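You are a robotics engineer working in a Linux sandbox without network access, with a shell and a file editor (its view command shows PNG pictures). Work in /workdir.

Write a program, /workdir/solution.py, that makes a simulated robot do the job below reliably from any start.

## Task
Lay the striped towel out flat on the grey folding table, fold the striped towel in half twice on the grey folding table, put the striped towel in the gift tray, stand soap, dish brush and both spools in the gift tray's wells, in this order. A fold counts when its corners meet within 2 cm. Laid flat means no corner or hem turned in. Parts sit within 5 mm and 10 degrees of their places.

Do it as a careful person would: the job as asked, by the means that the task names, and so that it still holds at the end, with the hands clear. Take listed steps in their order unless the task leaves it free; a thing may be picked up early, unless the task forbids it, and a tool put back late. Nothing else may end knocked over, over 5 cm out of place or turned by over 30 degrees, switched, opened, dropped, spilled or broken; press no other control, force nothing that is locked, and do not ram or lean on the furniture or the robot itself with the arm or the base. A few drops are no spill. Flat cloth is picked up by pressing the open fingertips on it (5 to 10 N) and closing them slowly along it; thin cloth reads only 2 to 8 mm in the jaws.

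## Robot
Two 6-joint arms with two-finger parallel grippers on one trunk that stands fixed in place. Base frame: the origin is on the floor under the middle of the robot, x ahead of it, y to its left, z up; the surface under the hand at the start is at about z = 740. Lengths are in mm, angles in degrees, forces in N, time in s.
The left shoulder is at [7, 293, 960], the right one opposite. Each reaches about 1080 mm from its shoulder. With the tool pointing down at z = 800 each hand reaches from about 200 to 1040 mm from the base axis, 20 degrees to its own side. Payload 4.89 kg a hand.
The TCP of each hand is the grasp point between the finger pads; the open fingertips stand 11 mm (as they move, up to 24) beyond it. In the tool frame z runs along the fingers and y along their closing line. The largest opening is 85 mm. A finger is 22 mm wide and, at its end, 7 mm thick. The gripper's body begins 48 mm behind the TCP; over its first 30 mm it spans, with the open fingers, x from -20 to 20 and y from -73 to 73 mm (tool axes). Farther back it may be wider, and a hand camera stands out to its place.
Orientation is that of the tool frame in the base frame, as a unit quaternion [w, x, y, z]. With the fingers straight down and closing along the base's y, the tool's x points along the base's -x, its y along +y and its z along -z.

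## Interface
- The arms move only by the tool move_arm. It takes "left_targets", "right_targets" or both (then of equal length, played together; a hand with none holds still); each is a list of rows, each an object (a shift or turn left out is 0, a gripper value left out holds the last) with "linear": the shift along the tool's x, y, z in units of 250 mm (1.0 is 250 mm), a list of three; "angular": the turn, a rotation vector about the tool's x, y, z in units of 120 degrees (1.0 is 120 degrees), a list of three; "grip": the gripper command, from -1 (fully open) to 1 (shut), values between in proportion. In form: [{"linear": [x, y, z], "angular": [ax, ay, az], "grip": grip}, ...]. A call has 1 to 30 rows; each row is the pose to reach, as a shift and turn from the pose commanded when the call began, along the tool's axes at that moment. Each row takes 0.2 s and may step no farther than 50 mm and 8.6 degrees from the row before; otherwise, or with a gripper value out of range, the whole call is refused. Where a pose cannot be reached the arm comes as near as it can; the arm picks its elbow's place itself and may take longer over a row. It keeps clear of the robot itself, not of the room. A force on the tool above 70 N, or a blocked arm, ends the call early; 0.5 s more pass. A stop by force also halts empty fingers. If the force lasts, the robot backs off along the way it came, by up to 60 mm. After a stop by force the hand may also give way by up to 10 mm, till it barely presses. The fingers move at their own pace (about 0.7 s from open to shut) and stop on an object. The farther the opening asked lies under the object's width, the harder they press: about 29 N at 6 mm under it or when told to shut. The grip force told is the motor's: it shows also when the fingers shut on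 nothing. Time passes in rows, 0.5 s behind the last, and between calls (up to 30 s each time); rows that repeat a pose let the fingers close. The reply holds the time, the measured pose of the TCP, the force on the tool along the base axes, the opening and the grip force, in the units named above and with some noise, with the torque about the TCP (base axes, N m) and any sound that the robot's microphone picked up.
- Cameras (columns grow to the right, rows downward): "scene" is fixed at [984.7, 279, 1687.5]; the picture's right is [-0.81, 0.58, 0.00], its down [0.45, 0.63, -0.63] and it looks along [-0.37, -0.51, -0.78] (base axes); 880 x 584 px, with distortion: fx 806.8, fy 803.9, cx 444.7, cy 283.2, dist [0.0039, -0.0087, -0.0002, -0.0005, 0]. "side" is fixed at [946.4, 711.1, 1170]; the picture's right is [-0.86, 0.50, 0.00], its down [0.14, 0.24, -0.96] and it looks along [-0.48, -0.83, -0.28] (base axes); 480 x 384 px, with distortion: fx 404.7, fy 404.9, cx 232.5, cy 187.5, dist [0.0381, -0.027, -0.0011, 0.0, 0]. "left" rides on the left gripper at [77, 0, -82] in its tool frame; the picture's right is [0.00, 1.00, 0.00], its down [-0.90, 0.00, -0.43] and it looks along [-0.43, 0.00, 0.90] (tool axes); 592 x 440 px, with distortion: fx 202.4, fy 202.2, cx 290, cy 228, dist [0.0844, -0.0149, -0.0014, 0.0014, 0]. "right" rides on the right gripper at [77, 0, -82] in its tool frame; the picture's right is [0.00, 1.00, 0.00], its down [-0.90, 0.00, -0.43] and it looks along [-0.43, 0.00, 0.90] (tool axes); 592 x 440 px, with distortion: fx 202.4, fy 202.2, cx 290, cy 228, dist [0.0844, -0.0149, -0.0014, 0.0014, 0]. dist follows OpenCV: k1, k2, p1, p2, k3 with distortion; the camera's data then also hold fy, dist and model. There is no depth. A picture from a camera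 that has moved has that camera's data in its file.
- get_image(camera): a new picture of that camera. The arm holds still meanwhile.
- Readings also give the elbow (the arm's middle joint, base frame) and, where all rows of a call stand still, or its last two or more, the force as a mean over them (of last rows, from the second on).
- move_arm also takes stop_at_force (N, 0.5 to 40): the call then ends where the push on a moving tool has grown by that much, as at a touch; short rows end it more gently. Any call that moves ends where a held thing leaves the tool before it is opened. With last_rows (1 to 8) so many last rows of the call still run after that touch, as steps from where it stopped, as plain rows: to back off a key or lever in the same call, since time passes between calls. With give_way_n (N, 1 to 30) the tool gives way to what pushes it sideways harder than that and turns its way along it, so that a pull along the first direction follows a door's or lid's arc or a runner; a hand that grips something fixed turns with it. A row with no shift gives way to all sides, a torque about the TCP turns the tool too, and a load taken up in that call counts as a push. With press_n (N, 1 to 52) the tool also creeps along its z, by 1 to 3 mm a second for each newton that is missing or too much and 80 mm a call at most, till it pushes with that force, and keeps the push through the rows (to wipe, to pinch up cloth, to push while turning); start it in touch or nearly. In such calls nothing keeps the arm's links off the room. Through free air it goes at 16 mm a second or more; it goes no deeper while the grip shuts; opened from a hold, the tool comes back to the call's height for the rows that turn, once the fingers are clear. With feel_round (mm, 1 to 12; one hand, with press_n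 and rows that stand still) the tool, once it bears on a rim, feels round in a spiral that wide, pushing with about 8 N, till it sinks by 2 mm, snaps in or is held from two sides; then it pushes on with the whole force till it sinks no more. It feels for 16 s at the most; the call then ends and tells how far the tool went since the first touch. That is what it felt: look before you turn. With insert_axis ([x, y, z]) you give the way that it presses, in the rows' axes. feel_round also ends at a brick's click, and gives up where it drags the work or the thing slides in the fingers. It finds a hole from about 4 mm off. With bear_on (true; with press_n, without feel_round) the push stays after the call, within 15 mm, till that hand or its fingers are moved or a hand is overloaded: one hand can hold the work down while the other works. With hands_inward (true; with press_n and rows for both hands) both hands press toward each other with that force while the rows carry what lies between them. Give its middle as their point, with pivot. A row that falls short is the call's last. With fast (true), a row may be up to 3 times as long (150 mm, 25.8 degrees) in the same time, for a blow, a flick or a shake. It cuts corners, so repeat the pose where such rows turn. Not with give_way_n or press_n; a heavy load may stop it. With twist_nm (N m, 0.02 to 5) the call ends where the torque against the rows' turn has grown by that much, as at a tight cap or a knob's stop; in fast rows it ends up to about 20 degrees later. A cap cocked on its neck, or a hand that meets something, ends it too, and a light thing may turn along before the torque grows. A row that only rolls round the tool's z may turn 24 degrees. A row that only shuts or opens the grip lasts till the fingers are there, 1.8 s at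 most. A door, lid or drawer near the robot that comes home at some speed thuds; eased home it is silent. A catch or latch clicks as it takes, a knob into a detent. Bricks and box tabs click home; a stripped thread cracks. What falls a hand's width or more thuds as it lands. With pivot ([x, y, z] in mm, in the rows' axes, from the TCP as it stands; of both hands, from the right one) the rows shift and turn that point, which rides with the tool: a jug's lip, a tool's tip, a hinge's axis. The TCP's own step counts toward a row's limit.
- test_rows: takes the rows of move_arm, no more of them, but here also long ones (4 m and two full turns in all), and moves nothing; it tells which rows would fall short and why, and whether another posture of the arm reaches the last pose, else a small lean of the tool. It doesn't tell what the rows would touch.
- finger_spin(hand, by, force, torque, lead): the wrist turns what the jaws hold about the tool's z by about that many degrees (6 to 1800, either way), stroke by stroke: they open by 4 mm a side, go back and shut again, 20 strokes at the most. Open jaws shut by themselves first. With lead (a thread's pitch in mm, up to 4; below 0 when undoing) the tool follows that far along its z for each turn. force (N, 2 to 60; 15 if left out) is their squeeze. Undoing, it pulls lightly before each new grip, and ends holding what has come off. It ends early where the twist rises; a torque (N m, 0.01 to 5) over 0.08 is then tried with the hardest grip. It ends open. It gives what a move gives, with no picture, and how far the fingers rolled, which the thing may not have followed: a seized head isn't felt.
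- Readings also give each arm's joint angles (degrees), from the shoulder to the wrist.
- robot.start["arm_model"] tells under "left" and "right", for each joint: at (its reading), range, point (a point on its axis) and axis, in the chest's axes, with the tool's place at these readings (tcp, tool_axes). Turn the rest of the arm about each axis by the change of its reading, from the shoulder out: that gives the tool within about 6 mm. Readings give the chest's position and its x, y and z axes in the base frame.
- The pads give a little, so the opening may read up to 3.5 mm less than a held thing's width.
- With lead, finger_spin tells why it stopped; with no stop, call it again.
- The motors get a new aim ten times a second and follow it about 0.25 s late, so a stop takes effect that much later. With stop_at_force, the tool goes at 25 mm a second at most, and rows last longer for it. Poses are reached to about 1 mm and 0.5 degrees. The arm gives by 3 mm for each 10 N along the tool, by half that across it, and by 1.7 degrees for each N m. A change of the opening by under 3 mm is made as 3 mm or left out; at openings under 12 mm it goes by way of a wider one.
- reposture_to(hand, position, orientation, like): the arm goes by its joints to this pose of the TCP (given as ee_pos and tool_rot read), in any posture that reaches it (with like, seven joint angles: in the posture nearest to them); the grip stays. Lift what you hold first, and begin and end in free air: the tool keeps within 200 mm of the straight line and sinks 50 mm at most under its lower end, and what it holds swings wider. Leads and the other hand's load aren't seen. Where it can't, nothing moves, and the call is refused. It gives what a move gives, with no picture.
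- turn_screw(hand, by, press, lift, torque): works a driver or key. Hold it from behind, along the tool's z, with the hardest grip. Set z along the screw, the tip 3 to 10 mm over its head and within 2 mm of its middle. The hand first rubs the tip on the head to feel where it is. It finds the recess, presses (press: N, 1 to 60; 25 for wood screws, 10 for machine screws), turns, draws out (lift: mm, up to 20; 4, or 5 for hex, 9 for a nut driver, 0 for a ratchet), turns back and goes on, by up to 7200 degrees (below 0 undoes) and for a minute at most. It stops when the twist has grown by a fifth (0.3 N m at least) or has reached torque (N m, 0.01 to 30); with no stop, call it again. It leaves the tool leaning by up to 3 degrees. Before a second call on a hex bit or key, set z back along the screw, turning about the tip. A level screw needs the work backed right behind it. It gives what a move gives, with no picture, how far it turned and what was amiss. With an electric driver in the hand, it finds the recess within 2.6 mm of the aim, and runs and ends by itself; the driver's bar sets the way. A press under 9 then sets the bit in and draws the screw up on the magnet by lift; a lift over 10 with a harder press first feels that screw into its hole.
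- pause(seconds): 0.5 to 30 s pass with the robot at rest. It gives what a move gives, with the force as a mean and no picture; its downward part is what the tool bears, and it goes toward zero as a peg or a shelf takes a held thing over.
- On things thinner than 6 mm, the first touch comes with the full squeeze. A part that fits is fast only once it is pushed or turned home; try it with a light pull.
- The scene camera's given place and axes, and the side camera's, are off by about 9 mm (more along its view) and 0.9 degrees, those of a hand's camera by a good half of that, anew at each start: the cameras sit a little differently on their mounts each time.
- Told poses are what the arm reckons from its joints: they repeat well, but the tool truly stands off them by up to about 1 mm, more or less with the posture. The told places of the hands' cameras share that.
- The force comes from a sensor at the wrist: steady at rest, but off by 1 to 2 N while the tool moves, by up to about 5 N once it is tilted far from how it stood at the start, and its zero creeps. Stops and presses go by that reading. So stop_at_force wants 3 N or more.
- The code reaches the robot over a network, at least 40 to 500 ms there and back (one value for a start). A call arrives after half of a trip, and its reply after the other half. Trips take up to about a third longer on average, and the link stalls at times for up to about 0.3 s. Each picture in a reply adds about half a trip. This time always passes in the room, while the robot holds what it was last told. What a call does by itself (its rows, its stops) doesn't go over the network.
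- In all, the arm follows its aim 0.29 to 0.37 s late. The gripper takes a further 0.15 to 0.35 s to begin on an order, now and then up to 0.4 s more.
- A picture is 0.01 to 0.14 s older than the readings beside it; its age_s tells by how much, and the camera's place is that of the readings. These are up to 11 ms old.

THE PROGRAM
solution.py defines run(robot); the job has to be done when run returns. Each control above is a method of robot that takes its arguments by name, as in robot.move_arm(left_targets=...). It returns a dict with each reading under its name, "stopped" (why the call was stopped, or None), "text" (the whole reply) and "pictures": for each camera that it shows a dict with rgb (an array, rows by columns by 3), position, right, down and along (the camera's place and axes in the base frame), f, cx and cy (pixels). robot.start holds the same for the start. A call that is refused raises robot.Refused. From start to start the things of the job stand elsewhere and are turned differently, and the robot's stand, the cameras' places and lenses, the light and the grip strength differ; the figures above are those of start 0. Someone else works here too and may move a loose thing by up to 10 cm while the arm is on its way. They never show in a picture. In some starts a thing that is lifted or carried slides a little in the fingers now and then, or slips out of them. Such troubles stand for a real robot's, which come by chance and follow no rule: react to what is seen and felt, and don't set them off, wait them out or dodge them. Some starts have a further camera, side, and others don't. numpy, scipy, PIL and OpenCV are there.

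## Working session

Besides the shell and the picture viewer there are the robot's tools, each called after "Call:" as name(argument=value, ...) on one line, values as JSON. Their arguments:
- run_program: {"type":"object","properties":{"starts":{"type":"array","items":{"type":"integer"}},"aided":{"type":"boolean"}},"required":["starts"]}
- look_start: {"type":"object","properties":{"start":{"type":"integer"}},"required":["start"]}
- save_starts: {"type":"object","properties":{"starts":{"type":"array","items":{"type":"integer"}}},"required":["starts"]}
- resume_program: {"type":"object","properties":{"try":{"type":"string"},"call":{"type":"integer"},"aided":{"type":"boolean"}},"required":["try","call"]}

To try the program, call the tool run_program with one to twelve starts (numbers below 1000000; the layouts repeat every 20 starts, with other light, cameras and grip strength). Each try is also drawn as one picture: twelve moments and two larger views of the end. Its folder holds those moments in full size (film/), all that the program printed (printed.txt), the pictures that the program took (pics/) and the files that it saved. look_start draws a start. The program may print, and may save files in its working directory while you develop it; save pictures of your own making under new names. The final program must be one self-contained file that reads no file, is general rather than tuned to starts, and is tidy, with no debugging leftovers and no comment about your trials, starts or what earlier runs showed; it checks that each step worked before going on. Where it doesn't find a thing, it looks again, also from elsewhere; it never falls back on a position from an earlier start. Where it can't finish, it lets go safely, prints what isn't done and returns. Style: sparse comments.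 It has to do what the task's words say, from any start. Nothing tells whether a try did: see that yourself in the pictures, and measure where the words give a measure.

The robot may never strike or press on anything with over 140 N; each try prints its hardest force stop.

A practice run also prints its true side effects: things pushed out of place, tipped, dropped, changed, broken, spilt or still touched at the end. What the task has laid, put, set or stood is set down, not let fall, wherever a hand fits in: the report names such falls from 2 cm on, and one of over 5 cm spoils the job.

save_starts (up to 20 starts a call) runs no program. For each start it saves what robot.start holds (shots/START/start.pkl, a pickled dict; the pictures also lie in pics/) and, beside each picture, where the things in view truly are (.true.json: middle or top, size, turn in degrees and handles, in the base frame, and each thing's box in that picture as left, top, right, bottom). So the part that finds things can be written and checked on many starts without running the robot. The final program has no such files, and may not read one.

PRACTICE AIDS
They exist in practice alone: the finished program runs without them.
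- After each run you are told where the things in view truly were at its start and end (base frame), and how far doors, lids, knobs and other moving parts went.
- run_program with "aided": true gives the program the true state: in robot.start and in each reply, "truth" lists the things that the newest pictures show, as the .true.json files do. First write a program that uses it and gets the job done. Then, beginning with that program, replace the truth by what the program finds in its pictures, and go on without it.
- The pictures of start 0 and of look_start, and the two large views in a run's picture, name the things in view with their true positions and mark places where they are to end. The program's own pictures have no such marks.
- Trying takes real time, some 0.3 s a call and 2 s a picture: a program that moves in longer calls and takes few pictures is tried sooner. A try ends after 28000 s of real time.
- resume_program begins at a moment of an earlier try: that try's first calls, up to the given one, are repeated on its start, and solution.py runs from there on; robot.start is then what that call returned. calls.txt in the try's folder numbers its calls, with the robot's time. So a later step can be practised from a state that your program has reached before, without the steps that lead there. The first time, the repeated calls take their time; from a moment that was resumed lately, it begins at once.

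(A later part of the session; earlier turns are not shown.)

```bash
cd /workdir && cat src/50_towel.py src/80_run.py
```

```text
LONG, WIDE = 392.0, 263.0
BANDS = [(0, 9)] + [(a + 63.4 * k, b + 63.4 * k) for k in range(4) for a, b in ((23, 32), (40.5, 44.5))] + [(254.5, 263)]


def stripes(v, hem):
    """How blue the towel is at v mm from a hem; hem 0 has the wide stripe next to it."""
    v = WIDE - v if hem else v
    return sum(np.clip(0.5 + np.minimum(v - a, b - v) / 3, 0, 1) for a, b in BANDS)


def disc(radius):
    return cv2.getStructuringElement(cv2.MORPH_ELLIPSE, (2 * int(radius) + 1,) * 2)


def line_up(xy, angles):
    """The bearing along which the points form the sharpest lines."""
    def sharpness(angle):
        counts = np.bincount(np.int32(xy @ heading(angle - 90) + 2000), minlength=1)
        return (ndimage.gaussian_filter1d(np.float32(counts), 1.5) ** 2).sum()

    return max(max(angles, key=sharpness) + np.arange(-2, 2, 0.25), key=sharpness)


class Corner:
    """A corner of the towel: `along` runs down its hem, `inward` across the stripes; `hem` tells the two hems apart."""

    def __init__(self, xy, along, inward, hem=None, score=0.0):
        self.xy, self.along, self.inward, self.hem, self.score = xy, along, inward, hem, score
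        self.whole, self.overhang = False, vec(0, 0)

    def at(self, u, v):
        return self.xy + np.multiply.outer(u, self.along) + np.multiply.outer(v, self.inward)

    def shifted(self, by):
        return Corner(self.xy + by, self.along, self.inward, self.hem, self.score)


class Cloth:
    """The towel as the views show it from above."""

    def __init__(self, views, centre, half, keep_out=None, step=1.5, level=TABLE + 2):
        self.grid = grid = Grid(centre, half, step)
        points = grid.points(level)
        colour, detail, best = np.zeros((*grid.shape, 3), np.float32), np.zeros(grid.shape), np.zeros(grid.shape)
        for view in views:
            values, seen = view.sample(view.log, points)
            seen = cv2.erode(np.uint8(seen), disc(7 / step)) > 0
            if seen.any():
                cool = values[seen][:, 2] - values[seen][:, 0]
                values -= np.median(values[seen][cool > np.percentile(cool, 75) - 0.25], axis=0)
                grey = values[..., :2].mean(2)
                fine = cv2.GaussianBlur(np.abs(cv2.GaussianBlur(grey, (0, 0), 0.9 / step) - cv2.GaussianBlur(grey, (0, 0), 2.2 / step)), (0, 0), 2 / step)
                nearness = seen / np.linalg.norm(points - view.pose()[0], axis=2)
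                better = nearness > best
                colour[better], best[better] = values[better], nearness[better]
                detail[better] = fine[better] / (np.percentile(fine[seen], 25) + 1e-3)
        self.seen, self.colour = best > 0, colour
        usable = self.seen if keep_out is None else self.seen & ~keep_out(points)
        tint = cv2.GaussianBlur(colour[..., 2] - colour[..., 0], (0, 0), 0.8 / step)
        ground = cv2.blur(cv2.morphologyEx(np.maximum(tint, -0.1), cv2.MORPH_OPEN, disc(12 / step)), (9, 9))
        blue = (tint - np.minimum(ground, 0.2)) * (colour[..., 2] > -1.3)
        full = np.clip(0.8 * cv2.dilate(blue, disc(15 / step)), 0.3, 0.9)
        blue = np.clip((blue - 0.06) / (full - 0.06), 0, 1) * usable
        lines = cv2.morphologyEx(np.uint8(blue > 0.55), cv2.MORPH_OPEN, np.ones((2, 2)))
        lines &= np.uint8(ndimage.binary_dilation(cv2.erode(lines, disc(14 / step)), iterations=int(30 / step)) == 0)
        labels, count = ndimage.label(cv2.dilate(lines, disc(30 / step)))
        near = labels == 1 + np.argmax(ndimage.sum(lines, labels, range(1, count + 1))) if count else labels > 0
        self.blue, self.lines = blue * near, lines * near
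        wood = cv2.morphologyEx(np.uint8(tint < -0.4), cv2.MORPH_OPEN, disc(8 / step))
        outline = (detail > 3.5) & (cv2.dilate(np.uint8(near), disc(22 / step)) > cv2.dilate(wood, disc(12 / step))) & usable
        body = ndimage.binary_fill_holes(cv2.morphologyEx(np.uint8(outline), cv2.MORPH_CLOSE, disc(6 / step)))
        body = cv2.dilate(cv2.erode(np.uint8(body), disc(12 / step)), disc(6 / step))
        labels, _ = ndimage.label(body | cv2.morphologyEx(self.lines, cv2.MORPH_CLOSE, disc(9 / step)))
        self.mask = ndimage.binary_fill_holes(np.isin(labels, labels[self.lines > 0]))
        self.points = grid.xy(np.argwhere(self.mask))
        self.area = cv2.morphologyEx(np.uint8(self.mask), cv2.MORPH_CLOSE, disc(29 / step), borderValue=0).sum() * step ** 2
        rim = cv2.dilate(np.uint8(self.mask), disc(6 / step)) > 0
        self.whole = self.area > 4000 and self.seen[rim].all() and not (rim[[0, -1]].any() or rim[:, [0, -1]].any())

    def value(self, image, xy):
        return ndimage.map_coordinates(np.float32(image), np.moveaxis(self.grid.cell(xy), -1, 0), order=1)

    def corners(self):
        """Corners that lie open, best first, found by the pattern of stripe ends."""
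        def pattern(u, v, hem):
            return np.clip(0.5 + u / 3, 0, 1) * stripes(v, hem)

        def likeness(x, hem, flip):
            corner = Corner(x[:2], x[4] * heading(x[2]), x[5] * flip * heading(x[2] + 90 + x[3]), hem)
            return corner, self.value(smooth, corner.at(u, v)).ravel()

        if not self.lines.any():
            return []
        rows, columns = (slice(max(i.min() - 12, 0), i.max() + 12, 2) for i in np.nonzero(self.lines))
        smooth = cv2.GaussianBlur(np.float32(self.blue), (0, 0), 1 / self.grid.step)
        coarse = cv2.GaussianBlur(smooth, (0, 0), 1.5 / self.grid.step)[rows, columns]
        cells = np.moveaxis(np.indices((49, 49)) - 24, 0, -1) * 2 * self.grid.step
        seeds = []
        for flip, angle in product((1, -1), range(0, 360, 10)):
            u, v = cells @ heading(angle), cells @ heading(angle + 90) * flip
            inside = np.float32((u > -14) & (u < 34) & (v > -14) & (v < 54))
            total, square = (cv2.filter2D(m, -1, inside, borderType=cv2.BORDER_CONSTANT) for m in (coarse, coarse ** 2))
            spread = np.sqrt(np.maximum(square - total ** 2 / inside.sum(), 0) + 3)
            for hem in (0, 1):
                kernel = pattern(u, v, hem) * inside
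                kernel = np.float32(unit(kernel - kernel.sum() / inside.sum() * inside))
                score = cv2.filter2D(coarse, -1, kernel, borderType=cv2.BORDER_CONSTANT) / spread
                for i, j in np.argwhere((score == cv2.dilate(score, np.ones((9, 9)))) & (score > 0.5)):
                    seeds.append((score[i, j], self.grid.xy((rows.start + 2 * i, columns.start + 2 * j)), angle, hem, flip))
        u, v = np.meshgrid(np.arange(-14, 34, 2.0), np.arange(-14, 54, 1.5))
        found, tried = [], []
        for _, xy, angle, hem, flip in sorted(seeds, key=lambda s: -s[0]):
            if len(tried) < 40 and not any(length(xy - t[0]) < 14 and abs(wrap(angle - t[1])) < 25 and t[2:] == (hem, flip) for t in tried):
                tried.append((xy, angle, hem, flip))
                wanted = pattern(u, v, hem).ravel()
                x = least_squares(lambda x: np.r_[likeness(np.r_[x[:4], 1, x[4]], hem, flip)[1] - wanted, x[3] / 15, (x[4] - 1) * 12],
                                  vec(*xy, angle, 0, 1), x_scale=(1, 1, 2, 2, 0.02), diff_step=None, max_nfev=12).x
                corner, seen = likeness(np.r_[x[:4], 1, x[4]], hem, flip)
                beyond = self.value(self.mask, corner.at(u, v)[(u < -7) | (v < -7)]).mean()
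                corner.score = unit(seen - seen.mean()) @ unit(wanted - wanted.mean()) - abs(x[3]) / 300 - 0.08 * beyond
                corner.whole = corner.score > 0.88 and self.value(self.blue, corner.at(*np.mgrid[2:9, 2:7])).mean() > 0.7
                corner.inward = unit(corner.inward)
                found.append(corner)
        found.sort(key=lambda c: -c.score)
        return [c for i, c in enumerate(found) if all(length(c.xy - d.xy) > 25 for d in found[:i])]

    def top_corner(self, guess, reach=30):
        """The corner of the uppermost layer near a guess, told by its stripes alone, as lower layers may stand out."""
        def likeness(corner, u, v):
            weight = np.exp(-v / 70) * self.value(self.seen, corner.at(u, v))
            pair = [self.value(self.blue, corner.at(u, v)), np.clip(0.5 + u / 3, 0, 1) * stripes(v, corner.hem)]
            a, b = (unit((weight * (p - (weight * p).sum() / (weight.sum() + 1))).ravel()) for p in pair)
            return a @ b

        xy, shifts = self.grid.xy(np.argwhere(self.lines)), np.arange(-reach, reach + 0.1, 0.5)
        angle = line_up(xy[np.linalg.norm(xy - guess.at(45, 58), axis=1) < 55], bearing(guess.along) + np.arange(-14, 15, 2))
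        best = Corner(guess.xy, heading(angle), heading(angle + 90) * np.sign(heading(angle + 90) @ guess.inward))
        inner, end = np.mgrid[18:45:4, 11:112], np.mgrid[-12:26, 11:56:1.5]
        for _ in range(2):
            best = max((Corner(best.at(0, k), best.along, best.inward, hem) for k in shifts for hem in (0, 1) if guess.hem in (hem, None)),
                       key=lambda c: likeness(c, *inner))
            best = max((best.shifted(k * best.along) for k in shifts), key=lambda c: likeness(c, *end))
            shifts = shifts[np.abs(shifts) < 6]
        best = max((best.shifted(k * best.inward) for k in shifts / 2), key=lambda c: likeness(c, *np.mgrid[4:26, 11:56:0.5]))
        best.score = likeness(best, *end)
        uv = (xy - best.xy) @ np.c_[best.along, best.inward]
        uv = uv[np.all(np.abs(uv) < (32, 48), axis=1)]
        best.overhang = -np.percentile(uv, 1, axis=0) if len(uv) else vec(99, 99)
        return best

    def hem_offset(self, corner, hem):
        """How far short of a corner the uppermost layer would end if it lay straight, told by its inner stripes."""
        u, v = np.mgrid[10:50:4, 60:116]
        seen, shifts = self.value(self.blue, corner.at(u, v)).mean(0), np.arange(-32, 32)
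        fits = [unit(seen - seen.mean()) @ unit(p - p.mean()) for k in shifts for p in [stripes(v[0] - k, hem)]]
        return shifts[np.argmax(fits)], max(fits)

    def hem_end(self, corner):
        """Follows the hem from a corner; gives the place where it ends and how long it was."""
        p, angle, trail = corner.at(12, 4.5), bearing(corner.along), []
        side = np.sign(corner.along[0] * corner.inward[1] - corner.along[1] * corner.inward[0])
        ahead, turns = np.arange(4, 17, 3)[:, None], np.arange(-24, 25, 4)
        while len(trail) < (LONG - 12) / 6:
            fits = []
            for t in turns:
                line, across = p + ahead * heading(angle + t), heading(angle + t + 90)
                middle = np.mean([self.value(self.blue, line + k * across) for k in (-2, 0, 2)])
                fits.append((middle - 0.25 * self.value(self.blue, line + 10 * side * across).mean() - abs(t) / 250, t, middle))
            _, t, middle = max(fits)
            if middle < 0.35:
                break
            p, angle = p + 6 * heading(angle + t), angle + 0.6 * t
            trail.append(p)
        if len(trail) < 10:
            return None, 0
        along = unit(trail[-10] - trail[-2])
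        inward = side * vec(along[1], -along[0])
        return Corner(trail[-1] - 4.5 * inward - 6 * along, along, inward, corner.hem), 18 + 6 * len(trail)

    def tips(self):
        """The points of the outline that stick out, the sharpest first."""
        mask = np.float32(self.mask)
        around = disc(45 / self.grid.step).astype(np.float32)
        crowd = cv2.filter2D(mask, -1, around / around.sum(), borderType=cv2.BORDER_CONSTANT)
        edge = np.argwhere(self.mask & (cv2.erode(np.uint8(self.mask), disc(1)) == 0))
        xy, blue = self.grid.xy(edge), cv2.dilate(self.lines, disc(5 / self.grid.step))
        far = np.linalg.norm(xy - self.points.mean(0), axis=1)
        tips = []
        for i in np.argsort(crowd[tuple(edge.T)] - 0.25 * far / far.max() - 0.05 * blue[tuple(edge.T)]):
            if len(tips) < 6 and all(length(xy[i] - t) > 70 for t in tips):
                tips.append(xy[i])
        return tips

    def spot(self, tip, opening, way=None):
        """The place and closing line nearest the tip at which both fingertips come down on cloth."""
        near = self.points[np.linalg.norm(self.points - tip, axis=1) < 75][::3]
        best = (np.inf, None, None)
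        for angle in range(0, 180, 15) if len(near) else ():
            d, across = heading(angle), heading(angle + 90)
            pads = [np.mean([self.value(self.mask, near + s * (opening / 2 + 8) * d + k * across) for k in (-9, -4, 0, 4, 9)], axis=0) for s in (-1, 1)]
            cost = np.linalg.norm(near - tip, axis=1) + 60 * (1 - np.minimum(*pads)) + 1000 * (np.minimum(*pads) < 0.55)
            cost += 0 if way is None else 30 * (1 - abs(d @ way))
            if cost.min() < min(best[0], 1000):
                best = cost.min(), near[cost.argmin()], d if way is None or d @ way > 0 else -d
        return best[1:]

    def sheet(self):
        """Where the four corners belong, a hem's pair first, if the towel lies nearly open with its stripes along y."""
        if self.area < 0.86 * LONG * WIDE:
            return None
        pack = Pack(self)
        u = (pack.low[0] + pack.high[0]) / 2
        near, far = np.median([pack.extent(1, u + k) for k in (-120, -60, 0, 60, 120)], axis=0)
        if abs(pack.high[0] - pack.low[0] - LONG) < 40 and abs(far - near - WIDE) < 25 and abs(pack.along[0]) < 0.35:
            return pack.at(u + LONG / 2 * vec(-1, 1, 1, -1), (near + far) / 2 + WIDE / 2 * vec(1, 1, -1, -1))


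class Pack:
    """The folded towel, measured along its stripes (u, which grows with y) and across them (v, which grows with x)."""

    def __init__(self, cloth):
        self.cloth, xy = cloth, cloth.grid.xy(np.argwhere(cloth.lines))
        angle = line_up(xy, range(0, 180, 2))
        self.along, self.across = heading(angle), heading(angle - 90)
        self.uv = np.c_[xy @ self.along, xy @ self.across]
        self.low, self.high = np.percentile(self.uv, (0.3, 99.7), axis=0)
        self.size, self.middle = self.high - self.low, self.at(*(self.low + self.high) / 2)

    def at(self, u, v):
        return np.multiply.outer(u, self.along) + np.multiply.outer(v, self.across)

    def extent(self, axis, at, half=12):
        """The outermost blue along an axis, in the strip at a place on the other axis."""
        strip = self.uv[np.abs(self.uv[:, 1 - axis] - at) < half, axis]
        return np.percentile(strip, (0.5, 99.5)) if len(strip) else vec(0, 0)

    def corner(self, left, far):
        ends = self.low, self.high
        return Corner(self.at(ends[left][0], ends[far][1]), -self.along if left else self.along, -self.across if far else self.across)


def succeeds(job, step, attempt):
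    try:
        step(attempt)
        return True
    except (Trouble, job.rig.robot.Refused, ValueError, IndexError) as trouble:
        print(f"Setback: {trouble}.")
        job.note("setback %s" % trouble, error=trouble)
        job.put_down()
        job.rig.retreat()
        return False


def run(robot):
    job = Job(robot)
    steps = [("finding the gift tray", job.survey_room, 3), ("folding the towel and laying it in the tray", job.place_towel, 12),
             ("standing the parts in their wells", Wells(job).fill, 3)]
    for i, (_, step, tries) in enumerate(steps):
        if not any(succeeds(job, step, attempt) for attempt in range(tries)):
            print("Not done:", "; ".join(name for name, *_ in steps[i:]) + ".")
            return
    job.rig.retreat()
    print("Done.")
```

```bash
cd /workdir && cat dev/debug.py dev/e22.py dev/build.sh dev/f5.py
```

```text
# ---- dev only
import time, os, pickle, json
np.set_printoptions(suppress=True, precision=1, linewidth=200)
_logf = open("log.txt", "a", buffering=1)
def log(*a): print(*a, file=_logf)
def say(*a): print(*a); log(*a)
_move = Rig.move
def _logged(s, *legs, **kw):
    t = time.time(); r = _move(s, *legs, **kw)
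    hs = [h for h in HANDS if any(h in l for l in legs)]
    log("  [%.1f|%.1fs]" % (s.state["clock"], time.time() - t), kw, r, *["%s p%s y%.0f l%s f%s w%.1f" % (h[0], s.at(h), s.aim[h][3], s.aim[h][4:6].round(), s.force(h), s.width(h)) for h in hs])
    if r == "fell short": log("SHORT", s.state["text"][:100], s.state["text"].split("chest axes")[1][60:500])
    return r
Rig.move = _logged
_look = Rig.look
VIEWS = []
def _looked(s, hand):
    v = _look(s, hand); VIEWS.append(None)
    v.index = len(VIEWS) - 1
    log("  look", hand, v.index, "w%.0f" % s.width(hand))
    with open("view%03d.pkl" % v.index, "wb") as f:
        p = dict(v.picture); p["rgb"] = cv2.imencode(".png", np.ascontiguousarray(p["rgb"]), [cv2.IMWRITE_PNG_COMPRESSION, 1])[1]
        pickle.dump((p, hand, {h: m.copy() for h, m in s.mounts.items()}, s.width(hand), s.state.get("truth"), s.state["clock"]), f)
    return v
Rig.look = _looked
def true(rig, name, key):
    t = rig.state.get("truth") or []
    return [np.array(o[key]) for o in t if o["name"] == name and key in o]
def tw(rig, tag="", loud=False):
    if not true(rig, "striped towel", "own_corners"): return None
    C = true(rig, "striped towel", "own_corners")[0]
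    d = np.linalg.norm(C[:, None] - C, axis=2)
    (say if loud else log)("TOWEL", tag, C.astype(int).tolist(), "open", true(rig, "striped towel", "lies_open")[0].item(), "top", true(rig, "striped towel", "top_z")[0], "sides", d[[0, 1, 2, 3], [1, 2, 3, 0]].round(), "diag", d[[0, 1], [2, 3]].round())
    return C
def layout():
    return int(os.getcwd().split("start")[-1]) % 20
def known(name, key):
    return [np.array(t[key]) for t in json.load(open(f"/workdir/shots/{layout()}/pics/000_scene.true.json"))["things"] if t["name"] == name and key in t]
def variant(n):
    k = 0
    while True:
        try:
            os.close(os.open("/workdir/dev/var/%d" % k, os.O_CREAT | os.O_EXCL)); say("VARIANT", k % n); return k % n
        except FileExistsError: k += 1
def bgr(im): return np.ascontiguousarray(im[:, :, ::-1])
def px(g, xy): return tuple(np.round(g.cell(xy))[::-1].astype(int).tolist())
NOTES = [0]
NAMES = {'soap': 'round soap', 'dish brush': 'dish brush', 'spool': 'yarn spool'}
def round_(x): return round(float(x), 2)
def _note(s, tag, cloth=None, corners=None, part=None, kind=None, foot=None, mark=None, error=None):
    if error is not None and not isinstance(error, Trouble):
        import traceback; say(''.join(traceback.format_exception(error))[-600:])
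    if getattr(s, "parts_mode", False):
        if foot is not None: part = Part(kind, foot + kind.height / 2 * Z)
        extra = ""
        if part is not None:
            T = [o for o in s.rig.state.get("truth") or [] if o["name"] == NAMES[part.kind.name]]
            if T: o = min(T, key=lambda o: length(o["centre"] - part.middle)); extra = "true-est %s tilt %s" % (o["centre"] - part.middle, o.get("tilt"))
        return log("NOTE %.0f" % s.rig.state["clock"], tag, extra)
    C = tw(s.rig, "%.0fs " % s.rig.state["clock"] + tag)
    if mark is not None and C is not None: log('   MARK', mark.hem, '%.2f' % mark.score, 'oh', mark.overhang.round().astype(int).tolist(), [(i, (p[:2] - mark.xy).round().astype(int).tolist(), int(p[2] - 740)) for i, p in enumerate(C) if length(p[:2] - mark.xy) < 45])
    if C is None: log("NOTE", s.rig.state["clock"], tag)
    if cloth is not None:
        log("   corners", [(c.xy.round().tolist(), c.hem, round(c.score, 2)) for c in (corners or [])[:6]])
        im = drawcloth(cloth.views, cloth, C, corners, 0.8)
        g = cloth.grid; m = (cloth.points.min(0) + cloth.points.max(0)) / 2
        i, j = np.clip(g.cell(m).astype(int) - (130, 180), 0, np.maximum(np.array(g.shape) - (260, 360), 0))
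        im = im[i:i + 260, j:j + 360].copy(); cv2.putText(im, tag, (4, 250), 0, 0.5, (0, 0, 0), 1, cv2.LINE_AA)
        cv2.imwrite("note%03d.png" % NOTES[0], im); NOTES[0] += 1
Job.note = _note
def drawcloth(v,c,C=None,corners=None,minscore=0.6):
    g=c.grid; vs=v if isinstance(v,list) else [v]
    im=np.zeros((*g.shape,3),np.uint8); best=np.zeros(g.shape); P=g.points(742)
    for v in vs:
        t,s=v.sample(v.rgb,P); near=s/np.linalg.norm(P-v.pose()[0],axis=2); im[near>best]=t[near>best]; best=np.maximum(best,near)
    im=bgr(im)
    cs,_=cv2.findContours(np.uint8(c.mask),cv2.RETR_LIST,cv2.CHAIN_APPROX_NONE); cv2.drawContours(im,cs,-1,(0,255,0),1)
    if C is not None:
        for k,p in enumerate(C): cv2.circle(im,px(g,p),4,(0,0,255),1); cv2.putText(im,str(k),tuple(np.add(px(g,p),(5,-3)).tolist()),0,0.35,(0,0,255))
    for k in corners or []:
        if k.score>minscore:
            col=(255,0,255) if k.hem else (0,140,255)
            cv2.line(im,px(g,k.xy),px(g,k.at(34,0)),col,2); cv2.line(im,px(g,k.xy),px(g,k.at(0,54)),col,1)
            cv2.putText(im,'%.0f'%(k.score*100),px(g,k.at(-22,-22)),0,0.45,(0,0,0),1,cv2.LINE_AA)
    return im
def mism(rig, tag):
    C = tw(rig, tag)
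    if C is not None: say("%.0f" % rig.state["clock"], tag, "01", (C[0] - C[1])[:2], "32", (C[3] - C[2])[:2], "03", (C[0] - C[3])[:2], "12", (C[1] - C[2])[:2], "top", true(rig, "striped towel", "top_z")[0])
    return C
def resumed(robot, run):
    job = Job(robot); rig = job.rig
    place, mounts, rig.wall, job.edge, job.middle, _ = pickle.load(open(f"/workdir/runs/{run}_start{os.getcwd().split('start')[-1]}/job.pkl", "rb"))
    job.tray = Tray(*place); rig.back = job.edge + 690; rig.mounts.update(mounts)
    return job, rig
def quad(rig, tag):
    C = tw(rig, tag); say(tag, (C - np.r_[C[:, :2].mean(0), C[:, 2].min()]).round().astype(int).tolist().__repr__().replace(" ", ""), "max %.0f" % np.linalg.norm(C[:, None] - C, axis=2).max(), "top %.0f" % true(rig, "striped towel", "top_z")[0], "w", *[round(rig.width(h), 1) for h in HANDS])
    return C
def moved_all(leg, by): return {h: moved(p, by) for h, p in leg.items()}
Job.test_error = lambda s: 0
def packlog(job, pack, tag, reach):
    C = tw(job.rig, tag); U = np.c_[C[:, :2] @ pack.along - pack.high[0], C[:, :2] @ pack.across - pack.high[1], C[:, 2] - 740]
    say(tag, "size", pack.high - pack.low, "ang %.0f" % bearing(pack.along), "true", U.round().astype(int).tolist().__repr__().replace(" ", ""),
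        "hem", *["%.1f/%.2f" % (pack.hem(u, reach)[0] - pack.high[1], pack.hem(u, reach)[1]) for u in (pack.high[0] - 22, pack.low[0] + 25)], "max %.0f" % np.linalg.norm(C[:, None] - C, axis=2).max())
def spread_now(rig):
    C = tw(rig)
    if C is None: return "-"
    d = C[:, None] - C
    return "xy %.0f 3d %.0f" % (np.linalg.norm(d[..., :2], axis=2).max(), np.linalg.norm(d, axis=2).max())
def run(robot):
    job = Job(robot); rig = job.rig; fl = job.note; t0 = time.time()
    def note(tag, *a, **kw):
        if tag.startswith("flatten") and (rig.state["clock"] > CAP or time.time() - t0 > REAL): raise StopIteration
        fl(tag, *a, **kw)
        if tag.startswith("judge"): say("%.0f" % rig.state["clock"], spread_now(rig))
    job.note = note
    succeeds(job, job.survey_room, 0)
    with open("job.pkl", "wb") as f: pickle.dump((job.tray.place, rig.mounts, rig.wall, job.edge, job.middle, rig.aim), f)
    try:
        for attempt in range(9):
            ok = succeeds(job, job.place_towel, min(attempt, 1))
            if ok: say("OK")
            if rig.state["clock"] > CAP - 120 or time.time() - t0 > REAL - 300: break
    except StopIteration: say("time cap")
CAP, REAL = 750, 1900
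#!/bin/sh
cd /workdir; cat src/*.py dev/debug.py "$@" > solution.py; python3 -m py_compile solution.py && wc -l solution.py
python3 dev/lint.py
import re,sys,glob,numpy as np
sq=lambda a:str(np.asarray(a).tolist()).replace(' ','')
for d in sorted(sum([glob.glob('/workdir/runs/%s_*'%r) for r in sys.argv[1:]],[])):
    L=open(d+'/log.txt').read().split('\n'); o=None
    for i,l in enumerate(L):
        m=re.match(r'TOWEL (\d+)s (.*?) (\[\[\d+, -?\d+, \d+\].*?\]\]) open',l)
        if not m: continue
        t,tag,C=int(m[1]),m[2],np.array(eval(m[3]))
        tag=re.sub(r'\.0(?!\d)|\.(?=[ \]])','',re.sub(r'\s+',' ',tag))
        if tag.startswith('fold1'):
            k=np.argsort(C[:,0]); n,f=[sorted(p,key=lambda i:-C[i,2]) for p in (k[:2],k[2:])]; o=n+f[::-1]; F=C[o]
            print('\n'+d[-3:],t,'F1',tag.split('under')[1].replace(' ',''),'true',sq((F[1]-F[0])[:2]),sq((F[2]-F[3])[:2]),end=' ')
        elif tag.startswith('pinched'): print('P',tag[8:].replace(' ',''),sq((C[o]-F)[[0,2,3],0]),end=' ')
        elif tag.startswith('flight'): print('fl',tag[7:].split('lean')[0].replace(' ',''),'zB',C[o[2],2]-740,end=' ')
        elif tag.startswith('turned'): print('\n      land',tag[15:].replace(' ',''),sq(C[o[1:]]-np.r_[C[o[0],:2],740]),end=' ')
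        elif tag.startswith('judge'): print('\n      ',tag[6:].replace('size ','').replace('overhang ',''),sq(C[o[1:]]-np.r_[C[o[0],:2],740]),end=' ')
        elif tag.startswith(('bay',)): print(tag,end=' ')
```

```bash
cd /workdir && grep -h -B1 -A1 "'hold': 7" runs/076_start20[0-3]/log.txt | grep -v '^--' | sed 's/y-\?[0-9]* l\[[^]]*\]//g' | cut -c1-190 | head -48
```

```text
  [42.7|2.6s] {'pace': 30, 'hold': True} None l p[572.4  82.8 778.4]  f[ 0.  -0.4  0.3] w44.4
  [45.9|9.1s] {'hold': 7, 'press_n': 9} None l p[574.2  81.8 764.3]  f[ 0.2 -0.9  9.7] w44.4
  [54.2|29.0s] {'press_n': 9} None l p[573.6  82.3 766.9]  f[-2.1  0.2  8.8] w6.0
  [71.6|5.4s] {'pace': 30, 'hold': True} None r p[540.8 129.3 778.4]  f[-0.5 -0.4  0.7] w43.9
  [74.0|6.8s] {'hold': 7, 'press_n': 8} None r p[539.6 129.1 764.2]  f[-1.2 -1.2  7.8] w44.9
  [76.6|7.2s] {'press_n': 8} None r p[546.2 150.1 766.6]  f[-1.  -2.5  8.4] w5.3
  [273.2|1.7s] {'pace': 30, 'hold': True} None l p[676.8 169.7 778.4]  f[-0.7 -0.2  0.1] w40.1 r p[679.8  -2.4 778.5]  f[0.3 0.  0. ] w40.3
  [275.7|5.6s] {'hold': 7, 'press_n': 6} None l p[677.7 170.2 764.7]  f[-2.   1.   7.5] w40.3 r p[679.7  -1.4 765.3]  f[-1.3 -1.4  5.8] w40.8
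  [277.8|8.6s] {'press_n': 6} None l p[669.2 169.6 766.5]  f[-1.4  1.   6.1] w4.8 r p[671.4  -1.6 767.4]  f[-0.3  0.5  7.1] w3.1
  [299.3|1.0s] {'pace': 30, 'hold': True} None l p[547.9 158.1 770.9]  f[-0.7  0.2  0.2] w72.7 r p[553.1   5.7 771.3]  f[-0.8 -0.3  0.2] w73.2
  [301.8|4.8s] {'hold': 7, 'press_n': 8} None l p[549.  157.9 758.4]  f[-1.   1.   6.4] w73.9 r p[552.8   5.4 757.9]  f[-0.6 -1.   7.9] w74.4
  [304.9|14.4s] {'press_n': 8} None l p[514.  155.7 768.2]  f[ 2.9 -0.7 10.9] w10.1 r p[517.9   4.8 767.6]  f[ 2.2 -0.7 14. ] w7.9
  [338.2|1.4s] {'pace': 30, 'hold': True} None l p[615.3 152.7 771.3]  f[-0.8  0.6  0.4] w73.2 r p[613.2   1.6 771.1]  f[0.3 0.1 0.8] w73.2
  [340.7|6.7s] {'hold': 7, 'press_n': 8} None l p[614.8 153.5 758.5]  f[-1.7 -0.5  7.7] w74.4 r p[614.3   1.8 758.1]  f[-0.7 -1.3  7.4] w74.4
  [344.3|16.4s] {'press_n': 8} None l p[580.1 153.9 768. ]  f[ 0.5 -0.5 13.4] w8.9 r p[578.6   3.2 768. ]  f[ 0.6  1.8 11.9] w8.9
  [390.6|4.5s] {'pace': 30, 'hold': True} None l p[ 540.1 -235.4  771.1]  f[-0.5  0.3  1. ] w73.2 r p[ 539.  -387.2  771.1]  f[ 0.2 -0.1  0.8] w73.2
  [393.1|17.7s] {'hold': 7, 'press_n': 8} None l p[ 540.5 -235.   763. ]  f[-1.1  0.8  7.9] w74.4 r p[ 540.2 -386.4  763.4]  f[-0.2 -0.2  6.7] w73.9
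  [396.6|49.1s] {'press_n': 8} None l p[ 504.8 -235.4  773.3]  f[-2.7  0.2 12. ] w7.9 r p[ 503.8 -386.7  773.2]  f[-2.8  1.4 14.8] w6.5
  [425.0|1.9s] {'pace': 30, 'hold': True} None r p[555.6 154.3 780.2]  f[ 0.  -0.9  0.9] w26.9
  [427.5|6.3s] {'hold': 7, 'press_n': 6} None r p[555.1 154.4 768.8]  f[-0.5 -1.5  6.3] w26.9
  [430.8|11.7s] {'press_n': 6} None r p[555.5 154.4 769.3]  f[-1.3 -0.4  5.6] w0.0
  [446.9|1.2s] {'pace': 30, 'hold': True} None r p[554.7 154.4 780.4]  f[-0.9 -0.5  0.4] w30.5
  [449.5|7.1s] {'hold': 7, 'press_n': 6} None r p[554.7 154.6 768.2]  f[-1.  -0.8  5.8] w30.7
  [452.2|12.1s] {'press_n': 6} None r p[554.8 155.3 769.2]  f[-0.4  0.2  6.4] w2.4
  [459.2|5.0s] {'pace': 30, 'hold': True} None l p[549.4 156.1 779.5]  f[-0.4  0.6  0.2] w30.0
  [461.7|7.6s] {'hold': 7, 'press_n': 6} None l p[549.3 155.4 766.9]  f[-1.5  1.   5.9] w30.5
  [464.8|9.8s] {'press_n': 6} None l p[549.6 155.7 767.3]  f[-0.3 -1.   5.3] w0.0
  [482.7|1.1s] {'pace': 30, 'hold': True} None l p[556.9 137.8 777.9]  f[0.  0.7 0.3] w44.4
  [485.8|8.6s] {'hold': 7, 'press_n': 9} None l p[557.  136.6 765. ]  f[-1.6 -0.2  8.8] w43.9
  [488.9|11.9s] {'press_n': 9} None l p[557.4 136.5 767.5]  f[-0.9 -0.1  9.2] w8.4
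  [506.6|4.9s] {'pace': 30, 'hold': True} None r p[467.5 180.1 778.2]  f[-0.5  0.3  0.7] w43.9
  [509.1|7.5s] {'hold': 7, 'press_n': 8} None r p[467.9 180.7 764.2]  f[-0.6 -0.1  7.2] w44.4
  [511.6|8.8s] {'press_n': 8} None r p[468.4 203.5 769.1]  f[-2.   0.4 15.1] w3.1
  [616.5|1.3s] {'pace': 30, 'hold': True} None l p[642.9 -15.  778.3]  f[-1.   0.1  0.3] w44.4
  [619.6|5.6s] {'hold': 7, 'press_n': 9} None l p[643.8 -14.4 763. ]  f[-0.9  0.6  8.9] w44.4
  [627.5|15.5s] {'press_n': 9} None l p[644.4 -15.6 765.5]  f[-1.5  0.1 10.3] w3.1
  [645.1|4.2s] {'pace': 30, 'hold': True} None r p[503.9 102.  778.5]  f[-0.1  0.1  0.9] w44.4
  [647.6|5.5s] {'hold': 7, 'press_n': 8} None r p[503.8 102.7 764.4]  f[-2.2 -1.3  9.4] w44.9
  [649.5|4.6s] {'press_n': 8} None r p[499.4 124.1 766.9]  f[1.  0.1 9. ] w3.6
  [684.6|1.4s] {'pace': 30, 'hold': True} None l p[455.2 298.6 778.5]  f[-0.8  0.6  0.7] w39.6 r p[598.   43.9 778.4]  f[ 0.2 -0.1  1.2] w40.3
  [687.1|5.3s] {'hold': 7, 'press_n': 8} None l p[454.2 299.1 764.4]  f[-1.7  0.3  8.8] w40.3 r p[597.8  45.1 764.6]  f[-2.8 -1.2  8.9] w40.3
  [689.6|8.8s] {'press_n': 8} None l p[465.  281.8 766.4]  f[-1.   2.4  7.9] w5.3 r p[587.9  62.4 766.5]  f[ 0.5 -0.2  7.9] w2.9
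  [863.2|2.2s] {'pace': 30, 'hold': True} None l p[674.7 169.7 779.2]  f[-0.8  0.7  0.1] w40.1 r p[674.6  -0.2 778.8]  f[-0.5 -0.3  0. ] w40.1
  [865.6|8.0s] {'hold': 7, 'press_n': 6} None l p[675.8 170.6 764.7]  f[-1.2  0.7  8.1] w40.3 r p[674.8   0.5 765.6]  f[-1.  -0.7  6.1] w40.3
  [867.6|12.8s] {'press_n': 6} None l p[667.8 170.2 766.7]  f[0.5 0.6 5.2] w6.0 r p[666.6   0.8 767.4]  f[-1.1 -0.8  7.3] w4.1
  [889.9|0.9s] {'pace': 30, 'hold': True} None l p[548.3 162.3 770.9]  f[-0.3 -0.1  0.7] w73.7 r p[545.7  10.6 771.2]  f[ 0.1 -0.2  0.1] w73.2
  [892.4|4.0s] {'hold': 7, 'press_n': 8} None l p[547.9 162.6 758.3]  f[-1.   0.3  6.2] w74.9 r p[545.4  11.7 757.9]  f[-1.3 -1.3  7.7] w74.9
  [895.3|12.4s] {'press_n': 8} None l p[513.4 162.7 768. ]  f[ 1.  -0.6 16.5] w9.1 r p[510.7  13.2 767.7]  f[ 0.9  0.4 14.8] w10.8
```

```bash
cd /workdir && python3 dev/f5.py 076 | cut -c1-220
```

```text
200 267 F1 [[6,2],[4,-2]] true [3,-3] [4,-1] P [4.8,3.1] [7,-21,-19] fl [4.3,3.1] zB 73 
      land [[-6,0.97],[-4,0.97]] [[3,-2,1],[52,-6,11],[37,-7,28]] 
       0.96 [192.9 116.6] [1.8 9.5] [[8,-4,1],[10,-5,9],[-2,-5,5]] 
       0.94 [194 109.6] [1.9 9.3] [[10,-3,6],[11,-4,15],[-2,-6,11]] bay depth 9 
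200 857 F1 [[5,4],[0,-4]] true [1,-3] [6,4] P [6,4.1] [8,-20,-15] fl [4.8,3.6] zB 68 
      land [[1,0.97],[-2,0.96]] [[1,-3,1],[56,-3,12],[39,-3,30]] 
       0.96 [194 122.5] [ 0.6 13.4] [[3,-2,1],[11,-1,14],[-1,-1,6]] 
       0.94 [194.3 121.5] [-0.5 14.6] [[1,-3,6],[12,0,17],[-1,-1,12]] bay depth 13 
201 229 F1 [[8,-1],[5,1]] true [2,-3] [2,-2] P [7.6,4.8] [10,-19,-17] fl [4.4,4.8] zB 71 
      land [[-3,0.94],[-8,0.94]] [[2,-4,2],[58,-2,13],[50,-2,20]] 
       0.97 [196.9 118 ] [ 0 10.9] [[2,-6,2],[13,5,9],[0,1,6]] 
       none [197.2 99 ] [[1,-5,6],[11,6,13],[-1,0,11]] 
201 500 F1 [[-64,-14],[-26,14]] true [-16,-34] [19,-1] 
201 744 F1 [[-58,-19],[-34,19]] true [21,18] [20,-6] 
203 324 F1 [[1,-2],[5,2]] true [-3,-4] [-3,-5] P [4.1,3.7] [10,-27,-30] fl [3.7,3.7] zB 84 
      land [[6,0.91],[-7,0.94]] [[-5,-5,1],[38,-5,18],[40,0,24]] 
       0.86 [203.5 126.7] [ 0.8 30 ] [[-9,-8,2],[34,-1,20],[1,2,7]] 
204 262 F1 [[5,-2],[-0,2]] true [1,-1] [0,-4] P [7.7,6.7] [9,-27,-18] fl [4,6.7] zB 84 
      land [[-3,0.95],[-4,0.94]] [[0,0,1],[47,-4,17],[56,-3,17]] 
       0.96 [195 114.7] [ 0.2 10.9] [[1,-2,1],[1,-4,12],[16,2,7]] 
       0.92 [195.8 111.9] [-0.3 10.3] [[1,-1,6],[1,-4,16],[14,1,12]] bay depth 18 
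205 230 F1 [[5,2],[-1,-2]] true [4,6] [-3,-2] P [3.2,2.9] [7,-24,-26] fl [2.9,2.5] zB 1 
      land [[-6,0.97],[-7,0.82]] [[5,6,2],[208,-94,1],[55,8,9]] 
       0.85 [199.2 116.4] [ 1.2 23.8] [[5,1,5],[24,-111,1],[58,-5,10]] 
206 278 F1 [[4,3],[-7,-3]] true [5,1] [8,2] P [2.9,3.2] [6,0,-14] fl [2.9,3.2] zB 1 
      land [[-9,0.84],[-4,0.92]] [[3,-1,1],[165,-77,1],[45,-5,21]] 
       0.94 [190.4 115.7] [ 1 -1] [[3,0,1],[77,-70,1],[2,-3,4]] 
       0.93 [191.9 116.3] [ 0.9 -1.5] [[3,-1,6],[85,-67,9],[2,-3,9]] bay depth 13 
206 628 F1 [[5,6],[-7,-6]] true [6,-1] [9,-2] P [0.4,3.6] [3,0,-1] P [4.4,3.6] [8,-29,-31] fl [4.4,3.2] zB 72 
      land [[-5,0.96],[-6,0.95]] [[6,-1,1],[57,-8,16],[2,-6,17]] 
       0.87 [191.7 114.9] [ 0.3 11.4] [[6,-1,1],[12,-4,18],[2,-5,14]] 
       none [192.5 99.8] [[2,-3,6],[13,-3,20],[1,-8,20]] 
207 335 F1 [[6,2],[-1,-2]] true [-2,-8] [-2,-4] P [3.2,3.2] [9,-22,-26] fl [2.5,2.9] zB 1 
      land [[-3,0.98],[-5,0.86]] [[-3,-6,1],[198,-101,1],[46,4,13]] 
       0.84 [200.1 123.7] [ 2.5 21.5] [[-2,2,1],[35,-105,1],[49,-3,9]] 
207 785 F1 [[0,-4],[4,4]] true [-5,0] [0,-7] P [2.9,4.8] [7,-17,-30] fl [2.9,4.4] zB 6 
      land [[-7,0.91],[-7,0.94]] [[-3,1,4],[165,-101,7],[47,6,17]] 
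       0.96 [194.6 128.5] [ 0.6 -1 ] [[-4,-1,3],[109,-100,1],[-2,6,7]] 
       0.92 [192.3 121.9] [ 3.1 -2.1] [[1,4,8],[104,-92,6],[1,-1,15]] bay depth 12 
208 419 F1 [[0,-6],[6,6]] true [-8,-7] [-5,-3] P [9.6,4.3] [7,-22,-26] fl [9.2,4.3] zB 82 
      land [[5,0.93],[1,0.93]] [[-8,-6,1],[16,-10,26],[-8,-4,12]] 
       0.75 [195.2 122.9] [ 0.3 20.4] [[1,-2,1],[26,-5,21],[-1,-5,11]] 
209 380 F1 [[0,7],[2,-7]] true [-2,-3] [3,-5] P [2.9,3.6] [6,-24,-25] fl [2.9,3.6] zB 1 
      land [[-5,0.81],[-2,0.94]] [[-2,-3,2],[160,-102,1],[46,0,17]] 
       0.94 [195 116.6] [0 1.7] [[-1,-2,2],[79,-96,1],[-2,2,5]] 
       0.96 [194.8 117.4] [0.8 1.1] [[0,0,6],[69,-99,6],[-1,2,10]] bay depth 14 
210 784 F1 [[-2,-3],[-10,3]] true [9,35] [-21,-62] P [2.8,4.3] [10,6,-20] fl [2.8,3.2] zB 1 
      land [[-9,0.96],[-2,0.91]] [[13,35,1],[122,-95,13],[45,18,16]] 
       0.73 [207.7 123.8] [26.2 2.5] [[14,34,1],[90,-98,4],[-1,19,7]] 
211 308 F1 [[1,-2],[-1,2]] true [5,-2] [1,-8] P [4,7.2] [10,-28,-26] fl [3.6,3.6] zB 82 
      land [[6,0.97],[-7,0.94]] [[4,-2,2],[24,-5,21],[4,1,16]] 
       0.82 [192.9 117.5] [ 0.8 10.3] [[4,0,2],[20,-1,19],[7,1,19]] 
       0.82 [191.9 117.8] [ 1.2 10.1] [[2,-2,6],[19,-5,24],[6,-2,22]] bay depth 16 
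211 568 F1 [[1,-3],[-9,3]] true [-9,-5] [-6,2] P [9.5,3.2] [6,-24,-29] fl [9.2,2.3] zB 82 
      land [[14,0.87],[20,0.68]] [[-8,-5,1],[24,-21,22],[27,-3,28]] 
       none [202.3 132.4] [[-13,-9,5],[27,-12,21],[2,-7,15]] 
```

```bash
cd /workdir && for s in 200 201 203 204 205 206 207 208 209 210 211; do grep -h -B2 "s pinched" runs/076_start$s/log.txt | grep -v '^--' | sed 's/y-\?[0-9]* l\[[^]]*\]//g' | grep -v '^TOWEL' | awk -v s=$s '{print s, $0}' | sed 's/  */ /g; s/{.*}//' | cut -c1-150; done
```

```text
200 [275.7|5.6s]  None l p[677.7 170.2 764.7] f[-2. 1. 7.5] w40.3 r p[679.7 -1.4 765.3] f[-1.3 -1.4 5.8] w40.8
200 [277.8|8.6s]  None l p[669.2 169.6 766.5] f[-1.4 1. 6.1] w4.8 r p[671.4 -1.6 767.4] f[-0.3 0.5 7.1] w3.1
200 [865.6|8.0s]  None l p[675.8 170.6 764.7] f[-1.2 0.7 8.1] w40.3 r p[674.8 0.5 765.6] f[-1. -0.7 6.1] w40.3
200 [867.6|12.8s]  None l p[667.8 170.2 766.7] f[0.5 0.6 5.2] w6.0 r p[666.6 0.8 767.4] f[-1.1 -0.8 7.3] w4.1
201 [236.9|5.5s]  None l p[732.3 219.1 765.4] f[-1.7 0.4 8.2] w39.9 r p[733. 45.6 764.6] f[-0.1 -0.4 3.7] w40.3
201 [238.8|8.8s]  None l p[725.1 218.3 768. ] f[1.9 0.2 7. ] w7.6 r p[724.9 46.4 766.3] f[-0.4 0.4 6.9] w4.8
203 [331.8|5.0s]  None l p[744.9 221.7 764.2] f[-1.2 0.3 7.4] w40.8 r p[744.6 47.7 765.3] f[-0.8 -1.2 6.6] w40.5
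203 [334.1|7.5s]  None l p[737.4 221.3 766.3] f[ 1. -1.1 4.3] w4.1 r p[736.5 48.4 767.5] f[0.5 0.2 6.7] w3.7
204 [269.2|4.7s]  None l p[729.8 220.9 764.9] f[0.6 0.1 3. ] w40.3 r p[729.4 50. 763.4] f[-1.8 -0.9 7.7] w40.8
204 [271.7|8.5s]  None l p[721.3 220.7 766.5] f[ 0.1 -1.1 5.9] w7.7 r p[720.2 50.1 765.2] f[-3. 1.7 8.9] w6.7
205 [237.2|5.4s]  None l p[726.6 222.2 765.1] f[-1. -0.2 4.8] w40.1 r p[726.4 52.1 764.6] f[-1.1 -0.9 6.4] w40.1
205 [239.9|10.2s]  None l p[718.2 222.1 766.7] f[ 0. -0.5 8. ] w3.2 r p[717.9 52.8 766.5] f[-0.7 0.6 6.9] w2.9
206 [286.1|5.0s]  None l p[731.4 216.6 768.7] f[-0.1 1.2 0.9] w40.5 r p[728.9 49.5 763.8] f[-1. -0.7 8.1] w40.5
206 [288.0|6.9s]  None l p[723.2 216.3 766.5] f[ 0.7 -0.2 5.8] w2.9 r p[721. 50.8 765.8] f[1.4 2.2 5.1] w3.2
206 [636.4|4.8s]  None l p[730.7 215.2 770.8] f[-0.3 1. 1. ] w40.1 r p[731.8 48.4 769. ] f[-0.1 0.6 0.9] w40.5
206 [639.1|8.6s]  None l p[722.5 215.4 766.6] f[-0.1 1.2 2.5] w0.4 r p[723.4 48.8 766.2] f[1. 0.8 3.6] w3.6
206 [645.4|8.9s]  None l p[731.1 215.6 763.8] f[-1. 1.6 7.3] w44.5
206 [648.4|13.5s]  None l p[719.2 215. 766.3] f[1.8 0.7 7.8] w4.4
207 [344.3|4.9s]  None l p[676.3 169.3 764.6] f[ 0.8 -0.5 8.3] w40.1 r p[676.6 -0.6 763.9] f[-1.1 -1.3 7.3] w40.5
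207 [346.1|6.7s]  None l p[668.4 169.4 766.4] f[1.3 0.4 6.4] w3.2 r p[667.9 -0.3 765.8] f[0.5 0.9 6.7] w3.2
207 [794.8|6.4s]  None l p[680.7 168. 764.7] f[0.5 0.6 5.4] w40.1 r p[681.9 -3.7 763.7] f[-1. -1.5 7.9] w41.2
207 [796.6|7.4s]  None l p[672.2 167.8 766.3] f[0.3 0.1 7.1] w2.9 r p[673.6 -3.7 765.8] f[1.4 0. 6.5] w4.8
208 [426.9|4.7s]  None l p[730.6 220.7 764.5] f[-0.2 1.2 6.4] w40.9 r p[726.6 47.4 764.2] f[-0.9 -0.4 6.6] w40.9
208 [429.3|8.3s]  None l p[723. 220.4 766.7] f[0. 0.5 6.1] w9.6 r p[718. 48.4 765.8] f[-1.5 0.1 8. ] w4.3
209 [389.5|6.4s]  None l p[724.4 220.1 765.3] f[-0.8 0.3 8.3] w40.7 r p[724.9 48.3 764.2] f[-0.7 -1.3 6.4] w40.3
209 [391.8|8.0s]  None l p[716.2 220.2 767.1] f[2.3 0.3 7.6] w2.9 r p[716.3 48.2 766.1] f[ 0.1 -1. 7.7] w3.6
210 [792.8|5.4s]  None l p[741.3 213.3 763.4] f[-1.6 0.8 8.4] w40.7 r p[741.9 48.3 766.3] f[-0.7 0.3 0.6] w40.5
210 [795.4|9.2s]  None l p[733.4 213. 765.1] f[ 1.4 -1.4 5.2] w2.8 r p[733.9 49.2 766.2] f[-0.6 1.6 8. ] w4.3
211 [314.9|4.6s]  None l p[730. 220.2 764.6] f[-0.7 0.6 7.7] w40.9 r p[730.7 51.1 764.4] f[-0.5 -1.2 6.2] w40.9
211 [317.2|8.3s]  None l p[722.5 219.4 766.8] f[ 1.6 -1.5 7.6] w4.0 r p[722.9 51.5 766.5] f[1.5 1.1 6.1] w7.2
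211 [575.1|4.3s]  None l p[728.7 219.3 764.8] f[-0.4 0.5 7.5] w40.3 r p[727.9 54.3 764.8] f[-0.6 -0.9 6.4] w40.3
211 [576.9|5.4s]  None l p[720.2 218.5 766.6] f[ 0.5 -0.8 8.5] w9.5 r p[719.3 54.9 767. ] f[0. 0.8 7.6] w3.2
```

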